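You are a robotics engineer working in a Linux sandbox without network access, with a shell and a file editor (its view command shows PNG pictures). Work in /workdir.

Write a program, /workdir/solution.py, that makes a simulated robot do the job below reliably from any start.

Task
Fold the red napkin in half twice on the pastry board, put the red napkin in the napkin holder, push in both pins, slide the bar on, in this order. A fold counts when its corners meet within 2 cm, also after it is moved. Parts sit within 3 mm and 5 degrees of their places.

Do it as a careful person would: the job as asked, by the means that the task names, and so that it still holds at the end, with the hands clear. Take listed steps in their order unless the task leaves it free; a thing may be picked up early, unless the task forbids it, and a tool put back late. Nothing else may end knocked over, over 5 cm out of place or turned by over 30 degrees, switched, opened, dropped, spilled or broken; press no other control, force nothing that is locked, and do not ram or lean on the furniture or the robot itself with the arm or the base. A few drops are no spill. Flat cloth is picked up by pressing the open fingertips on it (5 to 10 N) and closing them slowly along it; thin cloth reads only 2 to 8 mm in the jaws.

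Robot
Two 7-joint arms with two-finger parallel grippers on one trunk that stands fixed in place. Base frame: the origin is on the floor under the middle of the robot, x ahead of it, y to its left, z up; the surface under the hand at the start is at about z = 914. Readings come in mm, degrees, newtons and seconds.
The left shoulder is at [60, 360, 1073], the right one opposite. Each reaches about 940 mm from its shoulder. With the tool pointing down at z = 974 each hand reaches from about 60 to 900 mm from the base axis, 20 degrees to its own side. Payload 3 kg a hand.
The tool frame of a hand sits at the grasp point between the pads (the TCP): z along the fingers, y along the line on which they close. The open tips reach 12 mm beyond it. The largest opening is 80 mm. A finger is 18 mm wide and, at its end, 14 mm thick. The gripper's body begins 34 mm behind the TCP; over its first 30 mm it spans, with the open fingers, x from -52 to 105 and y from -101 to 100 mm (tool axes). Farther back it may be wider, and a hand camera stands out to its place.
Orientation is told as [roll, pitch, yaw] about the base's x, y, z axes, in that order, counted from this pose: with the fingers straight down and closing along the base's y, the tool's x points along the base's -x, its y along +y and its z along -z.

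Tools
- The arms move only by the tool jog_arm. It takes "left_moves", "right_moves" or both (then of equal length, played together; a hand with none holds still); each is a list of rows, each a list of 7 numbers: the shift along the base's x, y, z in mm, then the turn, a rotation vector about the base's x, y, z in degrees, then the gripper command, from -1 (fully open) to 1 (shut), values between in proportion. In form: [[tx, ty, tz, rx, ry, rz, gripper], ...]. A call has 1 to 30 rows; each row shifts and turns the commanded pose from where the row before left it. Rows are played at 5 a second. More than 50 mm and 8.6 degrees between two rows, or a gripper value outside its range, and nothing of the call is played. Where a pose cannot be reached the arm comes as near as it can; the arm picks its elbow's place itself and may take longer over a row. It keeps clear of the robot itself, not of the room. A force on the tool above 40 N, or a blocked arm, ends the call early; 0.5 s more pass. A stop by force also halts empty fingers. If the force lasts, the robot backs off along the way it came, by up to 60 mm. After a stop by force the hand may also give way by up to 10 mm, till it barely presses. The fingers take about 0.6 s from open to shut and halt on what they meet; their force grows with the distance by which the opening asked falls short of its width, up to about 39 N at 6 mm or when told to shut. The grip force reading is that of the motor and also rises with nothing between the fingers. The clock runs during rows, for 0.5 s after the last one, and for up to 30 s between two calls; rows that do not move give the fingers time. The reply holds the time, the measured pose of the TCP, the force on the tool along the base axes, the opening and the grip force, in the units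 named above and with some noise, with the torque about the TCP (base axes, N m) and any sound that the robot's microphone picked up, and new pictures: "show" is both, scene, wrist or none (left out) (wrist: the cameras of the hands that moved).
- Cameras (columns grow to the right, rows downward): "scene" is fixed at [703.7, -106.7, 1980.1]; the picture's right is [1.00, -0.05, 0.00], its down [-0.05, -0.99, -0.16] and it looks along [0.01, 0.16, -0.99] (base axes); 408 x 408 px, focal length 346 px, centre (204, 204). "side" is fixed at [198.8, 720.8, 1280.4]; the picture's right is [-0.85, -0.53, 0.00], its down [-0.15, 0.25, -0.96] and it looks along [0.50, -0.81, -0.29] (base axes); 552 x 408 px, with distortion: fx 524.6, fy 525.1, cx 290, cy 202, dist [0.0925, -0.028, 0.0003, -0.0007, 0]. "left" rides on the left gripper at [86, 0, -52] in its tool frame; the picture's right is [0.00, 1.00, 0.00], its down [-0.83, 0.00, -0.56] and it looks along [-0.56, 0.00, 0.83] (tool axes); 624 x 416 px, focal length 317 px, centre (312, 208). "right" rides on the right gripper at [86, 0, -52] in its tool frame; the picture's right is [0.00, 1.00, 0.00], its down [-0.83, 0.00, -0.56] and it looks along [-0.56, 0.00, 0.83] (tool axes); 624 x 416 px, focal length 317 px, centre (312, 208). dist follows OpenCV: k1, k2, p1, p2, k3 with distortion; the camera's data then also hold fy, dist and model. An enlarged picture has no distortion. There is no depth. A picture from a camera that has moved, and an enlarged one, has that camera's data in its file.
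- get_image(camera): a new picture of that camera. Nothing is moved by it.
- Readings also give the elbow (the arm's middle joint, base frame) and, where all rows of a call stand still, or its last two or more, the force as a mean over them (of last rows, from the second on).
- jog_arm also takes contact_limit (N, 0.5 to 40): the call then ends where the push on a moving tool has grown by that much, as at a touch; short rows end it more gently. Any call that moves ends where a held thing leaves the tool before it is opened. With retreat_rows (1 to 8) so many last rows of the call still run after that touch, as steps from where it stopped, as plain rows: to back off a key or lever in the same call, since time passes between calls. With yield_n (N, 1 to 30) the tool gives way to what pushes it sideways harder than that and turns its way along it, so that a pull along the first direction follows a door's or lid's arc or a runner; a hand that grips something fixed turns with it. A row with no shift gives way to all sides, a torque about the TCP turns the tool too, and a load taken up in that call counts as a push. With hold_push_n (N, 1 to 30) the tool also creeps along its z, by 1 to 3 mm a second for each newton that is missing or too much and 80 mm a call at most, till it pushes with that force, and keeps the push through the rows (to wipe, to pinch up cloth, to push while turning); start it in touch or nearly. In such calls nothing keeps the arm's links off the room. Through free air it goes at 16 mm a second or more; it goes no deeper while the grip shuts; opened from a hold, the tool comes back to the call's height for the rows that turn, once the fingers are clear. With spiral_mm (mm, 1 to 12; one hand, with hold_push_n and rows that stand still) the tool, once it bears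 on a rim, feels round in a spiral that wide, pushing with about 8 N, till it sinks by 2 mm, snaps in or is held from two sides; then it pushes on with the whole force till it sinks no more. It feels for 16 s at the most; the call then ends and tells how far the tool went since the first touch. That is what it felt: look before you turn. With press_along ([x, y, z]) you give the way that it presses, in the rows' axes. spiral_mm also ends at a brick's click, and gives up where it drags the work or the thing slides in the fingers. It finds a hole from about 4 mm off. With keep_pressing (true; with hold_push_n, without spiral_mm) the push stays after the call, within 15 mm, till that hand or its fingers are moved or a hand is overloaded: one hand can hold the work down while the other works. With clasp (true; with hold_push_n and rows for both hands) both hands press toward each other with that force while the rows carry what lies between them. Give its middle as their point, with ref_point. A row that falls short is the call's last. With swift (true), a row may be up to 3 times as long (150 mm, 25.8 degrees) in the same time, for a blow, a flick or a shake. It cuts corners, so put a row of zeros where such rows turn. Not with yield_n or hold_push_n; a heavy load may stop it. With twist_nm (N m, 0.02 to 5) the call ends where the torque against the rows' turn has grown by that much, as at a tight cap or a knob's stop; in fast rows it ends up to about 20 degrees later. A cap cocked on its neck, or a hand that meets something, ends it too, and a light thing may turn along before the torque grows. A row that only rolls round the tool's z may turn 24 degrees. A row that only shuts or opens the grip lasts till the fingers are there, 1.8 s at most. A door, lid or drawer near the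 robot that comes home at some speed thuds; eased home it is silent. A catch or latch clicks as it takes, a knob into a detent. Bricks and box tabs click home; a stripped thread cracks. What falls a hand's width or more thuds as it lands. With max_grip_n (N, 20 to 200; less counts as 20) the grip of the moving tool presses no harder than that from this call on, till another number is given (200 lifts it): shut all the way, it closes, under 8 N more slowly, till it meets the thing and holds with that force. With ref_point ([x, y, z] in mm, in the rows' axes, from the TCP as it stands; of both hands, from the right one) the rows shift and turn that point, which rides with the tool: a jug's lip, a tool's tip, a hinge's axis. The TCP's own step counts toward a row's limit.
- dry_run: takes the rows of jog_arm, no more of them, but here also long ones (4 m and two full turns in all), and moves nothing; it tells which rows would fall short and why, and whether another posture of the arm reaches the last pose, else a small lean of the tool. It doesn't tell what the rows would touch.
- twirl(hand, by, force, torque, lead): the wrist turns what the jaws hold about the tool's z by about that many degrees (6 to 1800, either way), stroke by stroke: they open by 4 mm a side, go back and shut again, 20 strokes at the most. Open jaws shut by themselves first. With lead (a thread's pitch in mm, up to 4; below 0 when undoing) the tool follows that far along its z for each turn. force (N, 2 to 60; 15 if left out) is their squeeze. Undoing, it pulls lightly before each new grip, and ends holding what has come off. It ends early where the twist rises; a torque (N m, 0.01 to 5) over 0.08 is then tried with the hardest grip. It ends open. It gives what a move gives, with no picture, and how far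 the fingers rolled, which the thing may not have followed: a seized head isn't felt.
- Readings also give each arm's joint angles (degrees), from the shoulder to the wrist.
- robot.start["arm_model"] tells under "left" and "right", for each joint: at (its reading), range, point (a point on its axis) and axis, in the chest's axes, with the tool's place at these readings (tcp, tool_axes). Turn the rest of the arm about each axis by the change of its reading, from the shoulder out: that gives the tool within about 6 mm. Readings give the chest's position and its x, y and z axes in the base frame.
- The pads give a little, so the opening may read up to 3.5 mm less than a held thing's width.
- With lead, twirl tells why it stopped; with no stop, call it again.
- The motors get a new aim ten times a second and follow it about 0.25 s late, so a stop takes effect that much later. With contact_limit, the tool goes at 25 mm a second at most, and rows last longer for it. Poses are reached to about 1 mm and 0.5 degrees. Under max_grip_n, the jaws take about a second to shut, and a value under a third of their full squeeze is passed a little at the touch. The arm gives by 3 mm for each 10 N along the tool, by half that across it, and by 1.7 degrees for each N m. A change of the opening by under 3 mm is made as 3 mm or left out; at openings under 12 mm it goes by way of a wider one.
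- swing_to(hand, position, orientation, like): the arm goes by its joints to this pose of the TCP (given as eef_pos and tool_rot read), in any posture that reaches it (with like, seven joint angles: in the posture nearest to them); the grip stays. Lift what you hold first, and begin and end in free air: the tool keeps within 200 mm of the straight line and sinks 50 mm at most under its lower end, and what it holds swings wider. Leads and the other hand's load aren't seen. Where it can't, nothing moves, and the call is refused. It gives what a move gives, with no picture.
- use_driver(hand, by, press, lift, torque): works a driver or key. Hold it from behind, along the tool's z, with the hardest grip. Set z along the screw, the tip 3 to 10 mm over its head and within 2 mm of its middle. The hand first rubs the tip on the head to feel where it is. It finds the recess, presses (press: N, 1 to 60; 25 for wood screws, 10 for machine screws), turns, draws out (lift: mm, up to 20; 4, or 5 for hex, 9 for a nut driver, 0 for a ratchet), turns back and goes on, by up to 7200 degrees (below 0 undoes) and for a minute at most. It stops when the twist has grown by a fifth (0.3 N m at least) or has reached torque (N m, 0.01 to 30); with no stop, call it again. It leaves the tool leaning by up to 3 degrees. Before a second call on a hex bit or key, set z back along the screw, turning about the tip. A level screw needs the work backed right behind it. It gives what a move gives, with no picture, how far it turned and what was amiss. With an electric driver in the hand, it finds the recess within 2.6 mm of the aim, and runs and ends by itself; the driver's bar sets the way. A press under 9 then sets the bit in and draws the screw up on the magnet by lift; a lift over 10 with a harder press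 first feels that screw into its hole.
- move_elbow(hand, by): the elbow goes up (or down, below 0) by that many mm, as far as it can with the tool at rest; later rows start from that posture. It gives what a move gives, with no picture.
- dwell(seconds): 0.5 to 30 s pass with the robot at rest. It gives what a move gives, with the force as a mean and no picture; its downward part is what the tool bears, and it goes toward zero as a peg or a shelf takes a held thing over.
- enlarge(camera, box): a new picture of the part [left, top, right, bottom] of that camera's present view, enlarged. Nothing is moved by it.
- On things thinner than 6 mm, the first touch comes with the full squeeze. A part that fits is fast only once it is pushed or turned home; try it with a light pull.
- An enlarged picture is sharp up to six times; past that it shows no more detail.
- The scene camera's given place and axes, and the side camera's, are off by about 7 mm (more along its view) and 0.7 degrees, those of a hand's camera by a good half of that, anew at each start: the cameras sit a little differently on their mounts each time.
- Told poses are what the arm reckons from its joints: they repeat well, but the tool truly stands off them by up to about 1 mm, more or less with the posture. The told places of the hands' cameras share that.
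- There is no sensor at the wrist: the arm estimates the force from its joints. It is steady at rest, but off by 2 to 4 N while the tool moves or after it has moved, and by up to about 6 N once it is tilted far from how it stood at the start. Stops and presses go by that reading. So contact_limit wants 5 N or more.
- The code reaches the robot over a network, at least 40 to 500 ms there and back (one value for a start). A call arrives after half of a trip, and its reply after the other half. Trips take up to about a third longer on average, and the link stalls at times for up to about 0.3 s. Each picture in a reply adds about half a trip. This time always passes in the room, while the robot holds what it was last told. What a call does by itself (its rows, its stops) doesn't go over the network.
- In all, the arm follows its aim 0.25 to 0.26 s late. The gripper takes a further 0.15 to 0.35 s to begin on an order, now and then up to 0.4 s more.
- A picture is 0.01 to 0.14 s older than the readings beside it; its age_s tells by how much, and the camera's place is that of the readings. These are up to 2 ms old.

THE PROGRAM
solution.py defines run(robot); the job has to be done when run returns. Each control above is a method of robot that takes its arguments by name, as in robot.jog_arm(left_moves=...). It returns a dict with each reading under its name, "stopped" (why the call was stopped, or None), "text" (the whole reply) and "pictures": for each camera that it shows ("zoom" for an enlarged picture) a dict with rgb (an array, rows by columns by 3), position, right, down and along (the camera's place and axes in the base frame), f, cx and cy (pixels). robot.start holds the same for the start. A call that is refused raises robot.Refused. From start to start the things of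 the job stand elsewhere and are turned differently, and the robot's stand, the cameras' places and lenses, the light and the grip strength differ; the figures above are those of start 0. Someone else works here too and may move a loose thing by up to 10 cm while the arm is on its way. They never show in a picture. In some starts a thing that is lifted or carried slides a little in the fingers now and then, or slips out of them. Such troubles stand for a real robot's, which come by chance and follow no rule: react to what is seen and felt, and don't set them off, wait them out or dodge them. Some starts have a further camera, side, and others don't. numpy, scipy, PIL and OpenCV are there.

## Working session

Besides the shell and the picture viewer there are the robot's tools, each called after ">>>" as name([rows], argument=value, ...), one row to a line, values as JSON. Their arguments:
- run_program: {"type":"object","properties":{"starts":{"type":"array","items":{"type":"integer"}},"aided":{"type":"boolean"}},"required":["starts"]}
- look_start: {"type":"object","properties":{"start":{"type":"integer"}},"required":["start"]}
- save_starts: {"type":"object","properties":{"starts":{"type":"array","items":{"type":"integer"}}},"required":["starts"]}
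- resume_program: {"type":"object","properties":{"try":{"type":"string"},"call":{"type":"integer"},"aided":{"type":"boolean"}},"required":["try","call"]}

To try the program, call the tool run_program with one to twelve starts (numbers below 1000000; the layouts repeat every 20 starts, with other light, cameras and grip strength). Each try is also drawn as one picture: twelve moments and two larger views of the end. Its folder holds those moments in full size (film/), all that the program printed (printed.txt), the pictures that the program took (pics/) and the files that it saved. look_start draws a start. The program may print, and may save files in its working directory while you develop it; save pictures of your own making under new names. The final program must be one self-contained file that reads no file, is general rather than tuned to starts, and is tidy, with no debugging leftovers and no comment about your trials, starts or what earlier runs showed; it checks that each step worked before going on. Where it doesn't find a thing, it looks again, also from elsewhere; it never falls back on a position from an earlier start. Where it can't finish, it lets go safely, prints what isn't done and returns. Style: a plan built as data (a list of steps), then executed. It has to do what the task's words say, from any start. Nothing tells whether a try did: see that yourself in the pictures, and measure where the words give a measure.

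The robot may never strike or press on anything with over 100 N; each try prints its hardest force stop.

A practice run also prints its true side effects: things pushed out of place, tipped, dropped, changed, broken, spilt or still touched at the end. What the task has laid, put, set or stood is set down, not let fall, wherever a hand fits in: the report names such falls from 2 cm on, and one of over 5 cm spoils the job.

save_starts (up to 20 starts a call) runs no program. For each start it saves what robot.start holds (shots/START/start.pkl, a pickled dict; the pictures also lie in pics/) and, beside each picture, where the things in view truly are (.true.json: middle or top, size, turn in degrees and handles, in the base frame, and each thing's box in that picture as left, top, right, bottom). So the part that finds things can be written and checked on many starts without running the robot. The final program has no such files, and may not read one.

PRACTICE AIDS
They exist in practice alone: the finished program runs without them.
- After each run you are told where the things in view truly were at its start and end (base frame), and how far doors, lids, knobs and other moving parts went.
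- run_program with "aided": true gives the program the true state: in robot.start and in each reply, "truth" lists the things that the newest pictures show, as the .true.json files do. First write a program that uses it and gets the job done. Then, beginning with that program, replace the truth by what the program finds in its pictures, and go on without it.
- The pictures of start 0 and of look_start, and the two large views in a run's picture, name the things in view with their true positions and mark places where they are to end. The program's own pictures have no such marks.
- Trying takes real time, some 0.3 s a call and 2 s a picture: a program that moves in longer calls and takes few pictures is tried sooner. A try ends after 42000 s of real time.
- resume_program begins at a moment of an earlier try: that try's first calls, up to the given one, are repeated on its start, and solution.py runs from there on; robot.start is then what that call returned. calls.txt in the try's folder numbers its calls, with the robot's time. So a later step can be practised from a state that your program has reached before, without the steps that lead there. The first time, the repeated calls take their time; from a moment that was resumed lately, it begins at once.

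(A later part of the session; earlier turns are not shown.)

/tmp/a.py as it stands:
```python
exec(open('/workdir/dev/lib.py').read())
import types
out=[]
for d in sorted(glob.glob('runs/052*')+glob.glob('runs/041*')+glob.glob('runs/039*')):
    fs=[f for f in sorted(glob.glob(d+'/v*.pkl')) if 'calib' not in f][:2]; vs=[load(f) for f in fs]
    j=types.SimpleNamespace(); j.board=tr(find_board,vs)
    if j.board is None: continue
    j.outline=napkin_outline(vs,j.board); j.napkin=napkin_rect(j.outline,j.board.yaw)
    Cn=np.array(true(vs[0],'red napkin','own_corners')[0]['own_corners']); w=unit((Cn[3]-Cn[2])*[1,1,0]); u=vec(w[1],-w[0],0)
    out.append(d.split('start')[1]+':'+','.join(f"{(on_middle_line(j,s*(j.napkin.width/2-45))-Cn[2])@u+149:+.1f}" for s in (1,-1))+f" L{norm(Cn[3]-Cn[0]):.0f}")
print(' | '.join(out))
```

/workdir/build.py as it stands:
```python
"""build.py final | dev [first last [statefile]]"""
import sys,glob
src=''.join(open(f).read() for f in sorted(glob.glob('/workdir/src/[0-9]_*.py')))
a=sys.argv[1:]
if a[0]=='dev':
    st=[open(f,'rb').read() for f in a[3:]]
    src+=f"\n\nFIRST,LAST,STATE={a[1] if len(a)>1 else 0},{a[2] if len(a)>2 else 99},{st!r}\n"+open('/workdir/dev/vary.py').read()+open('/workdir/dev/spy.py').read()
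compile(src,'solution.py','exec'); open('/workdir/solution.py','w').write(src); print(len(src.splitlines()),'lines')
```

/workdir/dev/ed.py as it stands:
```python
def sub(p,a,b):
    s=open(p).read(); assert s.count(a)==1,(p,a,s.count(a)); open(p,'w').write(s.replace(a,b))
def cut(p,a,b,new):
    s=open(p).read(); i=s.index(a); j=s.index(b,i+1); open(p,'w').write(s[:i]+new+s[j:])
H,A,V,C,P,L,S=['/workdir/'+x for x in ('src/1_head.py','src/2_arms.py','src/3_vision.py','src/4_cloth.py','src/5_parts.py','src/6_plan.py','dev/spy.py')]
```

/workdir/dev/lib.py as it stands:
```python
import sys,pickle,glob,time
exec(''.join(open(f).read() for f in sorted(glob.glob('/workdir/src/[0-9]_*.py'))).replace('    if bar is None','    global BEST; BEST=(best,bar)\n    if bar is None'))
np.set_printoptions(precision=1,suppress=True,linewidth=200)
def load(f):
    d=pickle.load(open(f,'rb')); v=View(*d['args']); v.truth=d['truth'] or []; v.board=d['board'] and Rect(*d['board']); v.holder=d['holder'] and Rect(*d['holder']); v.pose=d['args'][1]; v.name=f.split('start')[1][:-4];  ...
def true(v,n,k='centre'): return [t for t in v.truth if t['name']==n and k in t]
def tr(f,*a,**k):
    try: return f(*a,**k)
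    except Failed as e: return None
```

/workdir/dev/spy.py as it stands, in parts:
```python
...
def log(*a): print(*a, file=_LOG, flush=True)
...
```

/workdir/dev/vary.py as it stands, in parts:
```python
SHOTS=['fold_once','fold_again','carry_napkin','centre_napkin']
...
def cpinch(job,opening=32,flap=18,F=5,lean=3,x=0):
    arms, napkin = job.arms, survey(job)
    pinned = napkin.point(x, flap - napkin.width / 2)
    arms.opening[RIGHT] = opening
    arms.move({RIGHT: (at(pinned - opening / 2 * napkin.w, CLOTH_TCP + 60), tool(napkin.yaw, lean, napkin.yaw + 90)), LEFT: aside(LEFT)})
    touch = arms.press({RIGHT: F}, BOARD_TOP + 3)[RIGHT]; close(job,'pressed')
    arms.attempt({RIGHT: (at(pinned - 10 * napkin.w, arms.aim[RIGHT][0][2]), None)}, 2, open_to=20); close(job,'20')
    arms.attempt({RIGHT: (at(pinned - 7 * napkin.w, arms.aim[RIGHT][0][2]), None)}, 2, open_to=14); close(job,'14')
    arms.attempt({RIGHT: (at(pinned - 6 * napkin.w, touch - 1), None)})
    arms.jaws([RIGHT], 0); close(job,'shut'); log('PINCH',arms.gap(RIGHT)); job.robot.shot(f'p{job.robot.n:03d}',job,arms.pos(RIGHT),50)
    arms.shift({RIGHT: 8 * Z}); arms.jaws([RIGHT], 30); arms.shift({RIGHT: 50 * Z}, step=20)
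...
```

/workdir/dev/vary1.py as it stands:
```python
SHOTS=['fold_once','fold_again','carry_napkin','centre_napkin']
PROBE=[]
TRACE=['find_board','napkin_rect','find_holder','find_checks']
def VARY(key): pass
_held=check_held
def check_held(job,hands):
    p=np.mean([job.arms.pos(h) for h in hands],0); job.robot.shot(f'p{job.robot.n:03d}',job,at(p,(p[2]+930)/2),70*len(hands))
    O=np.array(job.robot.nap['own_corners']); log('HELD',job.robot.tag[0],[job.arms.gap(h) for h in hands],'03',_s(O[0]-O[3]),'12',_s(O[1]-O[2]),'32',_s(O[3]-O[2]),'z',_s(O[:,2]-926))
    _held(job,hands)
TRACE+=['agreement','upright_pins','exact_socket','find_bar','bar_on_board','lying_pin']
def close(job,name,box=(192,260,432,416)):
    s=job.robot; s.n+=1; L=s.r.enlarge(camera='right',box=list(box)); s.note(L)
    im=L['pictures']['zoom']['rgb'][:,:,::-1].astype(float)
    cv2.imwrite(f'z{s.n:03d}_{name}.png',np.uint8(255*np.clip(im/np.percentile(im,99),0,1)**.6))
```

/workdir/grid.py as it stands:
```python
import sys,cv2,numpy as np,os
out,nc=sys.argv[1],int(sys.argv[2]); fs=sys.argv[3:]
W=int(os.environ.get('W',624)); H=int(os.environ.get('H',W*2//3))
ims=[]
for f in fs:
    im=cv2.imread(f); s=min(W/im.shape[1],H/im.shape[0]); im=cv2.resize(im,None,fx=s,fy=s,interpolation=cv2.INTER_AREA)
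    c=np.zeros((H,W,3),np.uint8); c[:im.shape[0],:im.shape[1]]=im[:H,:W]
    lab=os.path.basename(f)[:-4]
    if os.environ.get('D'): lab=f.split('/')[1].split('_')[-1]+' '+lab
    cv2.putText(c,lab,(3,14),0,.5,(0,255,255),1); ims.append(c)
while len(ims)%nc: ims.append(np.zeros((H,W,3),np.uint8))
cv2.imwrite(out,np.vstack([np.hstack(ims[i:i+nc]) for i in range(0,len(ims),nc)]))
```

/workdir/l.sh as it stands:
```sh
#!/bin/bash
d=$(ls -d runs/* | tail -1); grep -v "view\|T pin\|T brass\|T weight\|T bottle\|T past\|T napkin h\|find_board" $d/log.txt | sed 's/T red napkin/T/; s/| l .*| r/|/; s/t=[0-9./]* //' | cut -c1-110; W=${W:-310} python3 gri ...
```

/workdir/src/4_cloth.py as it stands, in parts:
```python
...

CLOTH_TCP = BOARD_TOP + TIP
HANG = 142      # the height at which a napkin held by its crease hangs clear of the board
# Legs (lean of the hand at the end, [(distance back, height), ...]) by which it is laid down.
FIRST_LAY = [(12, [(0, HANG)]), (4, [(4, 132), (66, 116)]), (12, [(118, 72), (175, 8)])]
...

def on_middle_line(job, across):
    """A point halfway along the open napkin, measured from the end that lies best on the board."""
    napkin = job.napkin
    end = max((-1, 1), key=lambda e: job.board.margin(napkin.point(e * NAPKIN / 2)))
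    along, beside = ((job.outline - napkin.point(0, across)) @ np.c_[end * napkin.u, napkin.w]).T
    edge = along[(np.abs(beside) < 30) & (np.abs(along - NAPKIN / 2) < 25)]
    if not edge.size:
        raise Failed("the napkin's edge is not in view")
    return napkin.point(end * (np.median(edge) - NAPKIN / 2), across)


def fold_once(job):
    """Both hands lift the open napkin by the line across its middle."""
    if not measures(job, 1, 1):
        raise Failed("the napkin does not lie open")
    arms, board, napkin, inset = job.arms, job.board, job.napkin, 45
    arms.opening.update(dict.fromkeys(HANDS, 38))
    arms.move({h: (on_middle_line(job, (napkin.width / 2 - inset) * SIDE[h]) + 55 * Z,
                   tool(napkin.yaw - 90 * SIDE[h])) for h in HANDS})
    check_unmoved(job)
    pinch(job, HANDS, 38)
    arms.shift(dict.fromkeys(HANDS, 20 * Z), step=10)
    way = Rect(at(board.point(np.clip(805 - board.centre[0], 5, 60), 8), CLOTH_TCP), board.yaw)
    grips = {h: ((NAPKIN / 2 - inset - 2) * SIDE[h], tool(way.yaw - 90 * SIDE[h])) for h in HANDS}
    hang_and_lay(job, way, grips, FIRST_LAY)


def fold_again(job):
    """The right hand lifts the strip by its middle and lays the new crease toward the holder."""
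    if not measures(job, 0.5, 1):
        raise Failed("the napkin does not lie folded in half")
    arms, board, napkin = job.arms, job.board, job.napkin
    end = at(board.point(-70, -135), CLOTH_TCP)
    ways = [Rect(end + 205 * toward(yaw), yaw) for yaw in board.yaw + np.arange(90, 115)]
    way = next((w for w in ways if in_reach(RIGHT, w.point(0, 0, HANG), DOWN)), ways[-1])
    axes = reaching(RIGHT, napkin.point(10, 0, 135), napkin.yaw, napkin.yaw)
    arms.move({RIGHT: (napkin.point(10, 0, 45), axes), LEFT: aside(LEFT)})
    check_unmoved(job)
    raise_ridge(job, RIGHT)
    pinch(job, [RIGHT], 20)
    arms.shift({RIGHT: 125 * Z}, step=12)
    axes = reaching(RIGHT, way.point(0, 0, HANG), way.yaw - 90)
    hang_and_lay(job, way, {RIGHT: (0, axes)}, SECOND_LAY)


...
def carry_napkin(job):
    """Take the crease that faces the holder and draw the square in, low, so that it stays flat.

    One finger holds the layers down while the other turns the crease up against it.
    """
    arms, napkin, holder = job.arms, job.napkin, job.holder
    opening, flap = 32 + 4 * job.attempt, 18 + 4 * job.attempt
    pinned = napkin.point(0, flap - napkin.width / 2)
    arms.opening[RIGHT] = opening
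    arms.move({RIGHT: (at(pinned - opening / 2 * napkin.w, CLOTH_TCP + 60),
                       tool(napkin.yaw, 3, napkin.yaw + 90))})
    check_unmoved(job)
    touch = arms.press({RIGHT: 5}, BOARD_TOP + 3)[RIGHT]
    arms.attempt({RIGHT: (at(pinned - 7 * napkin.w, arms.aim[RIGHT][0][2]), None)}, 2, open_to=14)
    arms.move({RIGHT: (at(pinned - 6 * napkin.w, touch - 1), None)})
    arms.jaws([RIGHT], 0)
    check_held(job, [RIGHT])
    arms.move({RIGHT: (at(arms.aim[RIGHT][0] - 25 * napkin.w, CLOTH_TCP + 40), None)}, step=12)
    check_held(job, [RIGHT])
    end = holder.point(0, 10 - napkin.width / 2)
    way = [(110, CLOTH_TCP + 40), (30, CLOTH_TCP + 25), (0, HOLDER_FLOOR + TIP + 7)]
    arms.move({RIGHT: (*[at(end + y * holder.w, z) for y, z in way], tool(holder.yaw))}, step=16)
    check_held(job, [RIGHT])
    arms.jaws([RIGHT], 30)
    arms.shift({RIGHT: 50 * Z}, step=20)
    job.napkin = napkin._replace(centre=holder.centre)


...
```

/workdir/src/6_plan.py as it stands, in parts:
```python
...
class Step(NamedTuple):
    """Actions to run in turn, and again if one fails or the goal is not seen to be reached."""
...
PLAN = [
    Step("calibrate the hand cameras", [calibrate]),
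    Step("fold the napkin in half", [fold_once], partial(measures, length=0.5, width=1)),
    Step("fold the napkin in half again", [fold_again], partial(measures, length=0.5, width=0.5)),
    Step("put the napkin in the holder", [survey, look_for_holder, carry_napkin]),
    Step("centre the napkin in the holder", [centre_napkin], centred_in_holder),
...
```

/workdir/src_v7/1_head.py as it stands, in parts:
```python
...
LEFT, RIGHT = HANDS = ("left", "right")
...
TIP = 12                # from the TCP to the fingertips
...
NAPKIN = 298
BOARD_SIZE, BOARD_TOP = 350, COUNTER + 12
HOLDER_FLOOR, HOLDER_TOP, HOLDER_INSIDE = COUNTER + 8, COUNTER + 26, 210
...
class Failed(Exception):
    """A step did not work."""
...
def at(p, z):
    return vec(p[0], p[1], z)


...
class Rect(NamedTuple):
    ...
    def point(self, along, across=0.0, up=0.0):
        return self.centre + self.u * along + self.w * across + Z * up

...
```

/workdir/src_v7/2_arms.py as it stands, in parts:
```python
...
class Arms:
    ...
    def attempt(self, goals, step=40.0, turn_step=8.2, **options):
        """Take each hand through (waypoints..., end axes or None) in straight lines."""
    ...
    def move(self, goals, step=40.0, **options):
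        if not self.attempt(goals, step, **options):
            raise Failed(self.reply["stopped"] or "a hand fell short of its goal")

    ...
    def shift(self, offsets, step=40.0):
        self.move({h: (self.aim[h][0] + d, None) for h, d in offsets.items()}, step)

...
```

```bash
cd /workdir; ./l.sh | sed -n '/HELD/,$p' | grep -v "g80\|g30\|g50"; d=$(ls -d runs/* | tail -1); W=390 python3 grid.py v/g.png 4 $d/z0*.png $d/s_fold_again.png $(ls $d/s_p*.png | tail -2)
```

```text
HELD f [4.5] 03 -3,1,0 12 -2,18,0 32 -1,78,0 z 1,1,1,1
  #16 | r 658,-7.9,1062 r0,-0,-3 F1.1,-1.4,0.7 g4.5  
      T 729,19,927 721,20,927 731,10,927 726,24,927 top 1064.0 open 0.11
HELD f [4.5] 03 3,-5,0 12 -10,10,0 32 -5,14,0 z 1,1,1,1
  #18 | r 653,-111.8,946.3 r12,-0,-3 F1.4,-1,0.4 g4.5  
      T 728,19,929 720,19,928 732,10,927 726,22,929 top 951.0 open 0.25
HELD f [4.5] 03 2,-3,0 12 -12,9,1 32 -6,12,2 z 3,2,1,3
  #20 | r 653,-111.8,946.4 r12,-0,-3 F1.6,-1,0.8 g49.7  
  #21 | r 652.4,-124.5,996.6 r12,0,-3 F1.8,-1.7,1.2 g49.7  
      T 728,19,929 720,19,928 732,10,927 726,22,929 top 943.0 open 0.26
RES fold_again spread 15 -4,9,2 -12,9,1 0,0,0 -6,12,2
ACT cpinch
  #23 | 700.6,-128.8,1130.9 r0,0,90 F0.6,-0.9,-0.1 g79.7  
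    = napkin_rect [647.1,-51 yaw -3.9 153x155]
  #26 | 642.3,-125.4,998.6 r3,0,-4 F2.7,-1.5,0.5 g32.0  
  #27 | r 642.8,-125.4,949.1 r3,-0,-4 F0.4,-1.6,1.2 g32.0  
  #28 | r 642.5,-125.3,941.8 r3,0,-4 F1.1,-1.6,1.6 g32.0  
  #29 | r 642.7,-125.5,940.4 r3,-0,-4 F0.9,-2.4,3.4 g32.0  
  #30 | r 642.9,-125.3,940 r3,-0,-4 F0.7,-2.3,5.5 g32.0  
  #32 | r 643.2,-120.1,939.6 r3,0,-4 F-0.2,-3.2,3.6 g20.3  
      T 728,17,929 720,17,928 732,8,927 727,19,929 top 942.0 open 0.26
  #34 | r 644,-117.4,939.9 r3,0,-4 F0.6,-2.9,3.2 g14.0  
      T 728,16,929 720,16,928 731,8,927 726,19,929 top 942.0 open 0.25
  #36 | r 643.7,-116.2,939.9 r3,0,-4 F1.2,-2.1,2.7 g14.0  
  #37 | r 644,-115.4,940 r3,0,-4 F1.2,-2.3,2.9 g3.2  
      T 727,14,929 720,14,928 731,5,927 726,16,929 top 950.0 open 0.25
PINCH 3.2
  #40 | r 643.6,-115.3,946.7 r3,0,-4 F1.4,-0.6,-0.2 g3.1  
ACT cpinch
      T 727,13,929 720,13,928 731,5,927 726,16,929 top 942.0 open 0.26
    = napkin_rect [646.8,-57.8 yaw -3.6 154x156]
  #46 | 643.6,-131.7,999.2 r3,0,-4 F0,-0.9,1 g31.9  
  #47 | r 643.6,-132.7,949.6 r3,0,-4 F-0.2,-0.5,1.4 g31.9  
  #48 | r 643.5,-132.7,942.7 r3,0,-4 F1,0.2,1.8 g31.9  
  #49 | r 643.6,-132.5,941 r3,0,-4 F1.9,0.1,4.6 g31.9  
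  #50 | r 643.7,-132.5,940.7 r3,0,-4 F1.9,-0.1,6 g31.9  
      T 727,13,929 720,13,928 731,5,927 726,15,929 top 942.0 open 0.26
  #52 | r 644.2,-126,939.5 r3,0,-4 F0.3,-2.3,3.4 g20.2  
      T 727,11,929 720,11,928 731,3,927 726,13,929 top 942.0 open 0.26
  #54 | r 644.1,-123.5,940.1 r3,0,-4 F0.5,-2.7,2.3 g14.0  
      T 727,11,929 719,11,928 731,3,927 726,13,929 top 942.0 open 0.26
  #56 | r 644.1,-122,940.1 r3,0,-4 F0.8,-2.4,1.8 g14.0  
  #57 | r 644.1,-122,940.3 r3,0,-4 F0.8,-1.7,1.7 g3.1  
      T 726,7,929 719,8,928 730,-1,927 725,9,929 top 949.0 open 0.25
PINCH 3.1
  #60 | r 643.8,-122.3,948 r3,0,-4 F2.3,0.3,0 g3.1  
END real 886
```

View /workdir/v/g.png

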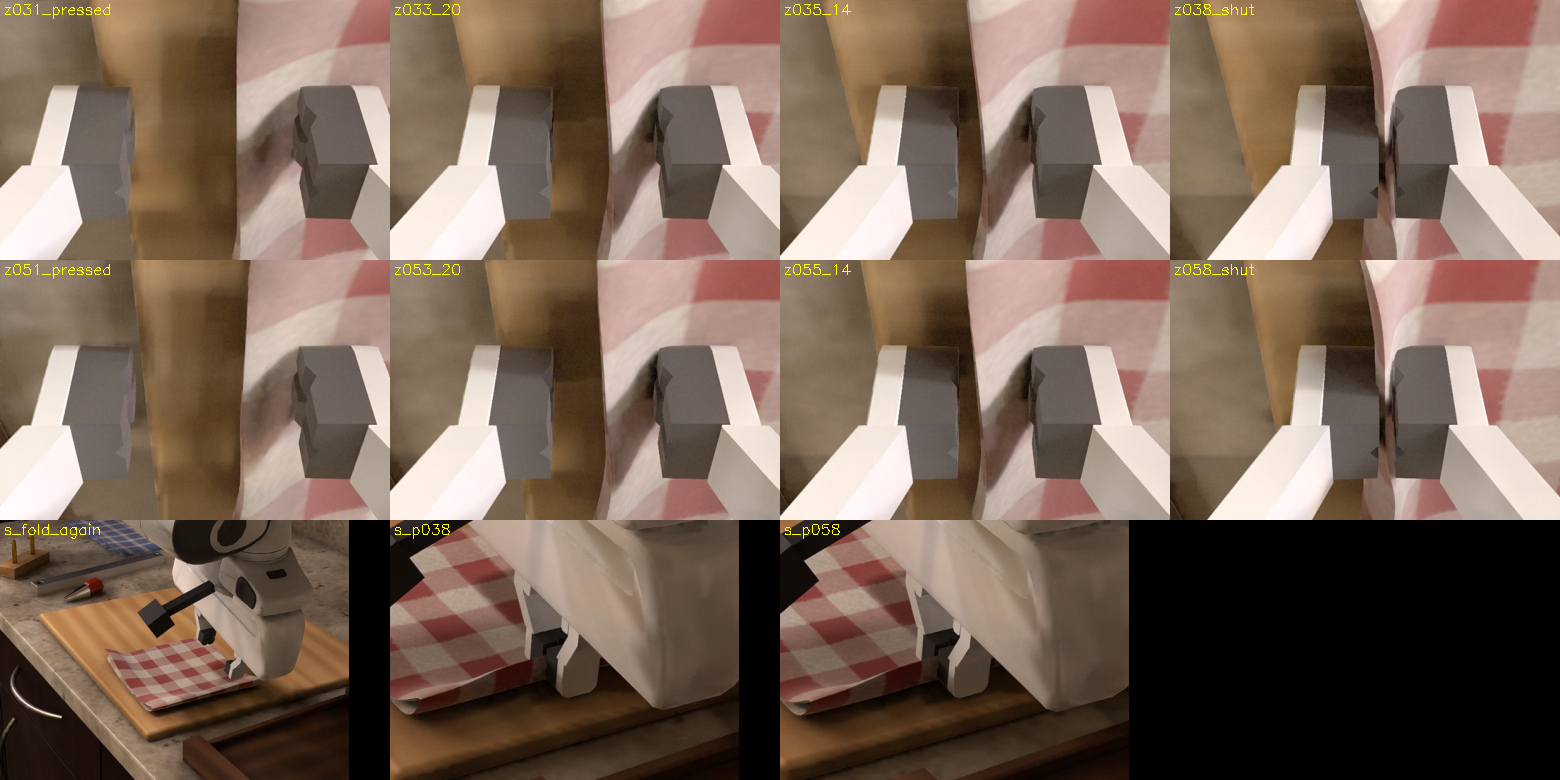

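```bash
cd /workdir && cat > /tmp/e.py <<'EOF'
exec(open('dev/ed.py').read())
cut(C,'def on_middle_line','def fold_once','''def on_middle_line(job, across):
    """A point halfway along the open napkin. An end that hangs off the board is no guide."""
    napkin, guesses = job.napkin, []
    margins = {end: job.board.margin(napkin.point(end * NAPKIN / 2, across)) for end in (-1, 1)}
    along, beside = ((job.outline - napkin.point(0, across)) @ np.c_[napkin.u, napkin.w]).T
    for end, margin in margins.items():
        middles = along[(np.abs(beside) < 40) & (end * along > 120)] - end * NAPKIN / 2
        if middles.size and margin >= min(0, max(margins.values())):
            guesses.append(np.median(middles))
    if not guesses:
        raise Failed("the napkin's edge is not in view")
    return napkin.point(np.mean(guesses), across)


''')
sub(C,"    arms.move({RIGHT: (at(pinned - 6 * napkin.w, touch - 1), None)})","    arms.attempt({RIGHT: (at(pinned - 6 * napkin.w, touch - 1), None)})")
EOF
python3 /tmp/e.py; sed -i "s/if 'calib' not in f\]\[:2\]/if 'calib' not in f]; k=['fold_once_r' in f for f in fs].index(True); fs=fs[k-2:k]/; s/+f\" L{norm(Cn\[3\]-Cn\[0\]):.0f}\"//" /tmp/a.py; python3 /tmp/a.py
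```

```text
Traceback (most recent call last):
  File "/tmp/a.py", line 5, in <module>
    fs=[f for f in sorted(glob.glob(d+'/v*.pkl')) if 'calib' not in f]; k=['fold_once_r' in f for f in fs].index(True); fs=fs[k-2:k]; vs=[load(f) for f in fs]
                                                                          ~~~~~~~~~~~~~~~~~~~~~~~~~~~~~~~~~~~~~~^^^^^^
ValueError: True is not in list
```

```bash
cd /workdir && sed -i "s/+glob.glob('runs\/039\*')//" /tmp/a.py; python3 /tmp/a.py
```

```text
33:+0.1,+1.0 | 37:-0.9,+0.2 | 40:+0.1,+1.4 | 42:+1.2,-2.8 | 46:-1.6,-0.0 | 48:-1.5,+1.9 | 52:-1.8,+0.9 | 56:+0.8,+0.1 | 60:+0.9,+1.3 | 62:-1.3,-1.6 | 67:-0.1,+2.5 | 71:-0.3,+0.5 | 105:-0.4,+1.1 | 106:+1.8,+1.9 | 107:-2.9,+1.0 | 108:-0.9,+0.7 | 111:+1.1,+1.4 | 112:-3.7,+0.7 | 113:-1.9,+0.2 | 116:-1.0,-0.7 | 117:+0.5,+2.1 | 122:-2.8,-0.5 | 125:+0.8,+1.1 | 145:-0.4,+1.6
```

```bash
cd /workdir && python3 - <<'EOF'
exec(open('dev/ed.py').read())
sub(C,"napkin.point(10, 0, 135)","napkin.point(GX, 0, 150)")
sub(C,"napkin.point(10, 0, 45)","napkin.point(GX, 0, 45)")
sub(C,"CLOTH_TCP = BOARD_TOP + TIP\n","CLOTH_TCP = BOARD_TOP + TIP\nGX = 10\n")
EOF
cp dev/vary1.py dev/vary.py && cat >> dev/vary.py <<'EOF'
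def VARY(key):
    global GX
    GX=[0,10][key%2==0]; log('VARY',GX)
def stroke_flat(job):
    arms,holder=job.arms,job.holder
    arms.move({RIGHT:(at(arms.aim[RIGHT][0],HOLDER_FLOOR+TIP+7),None)},step=20)
    arms.attempt({RIGHT:(arms.aim[RIGHT][0]-45*holder.w,None)},step=8)
    arms.shift({RIGHT:50*Z})
SHOTS.append('stroke_flat')
TEST=PLAN[:4]+[Step('s',[stroke_flat])]
EOF
python3 build.py dev 0 5
```

```text
1459 lines
```

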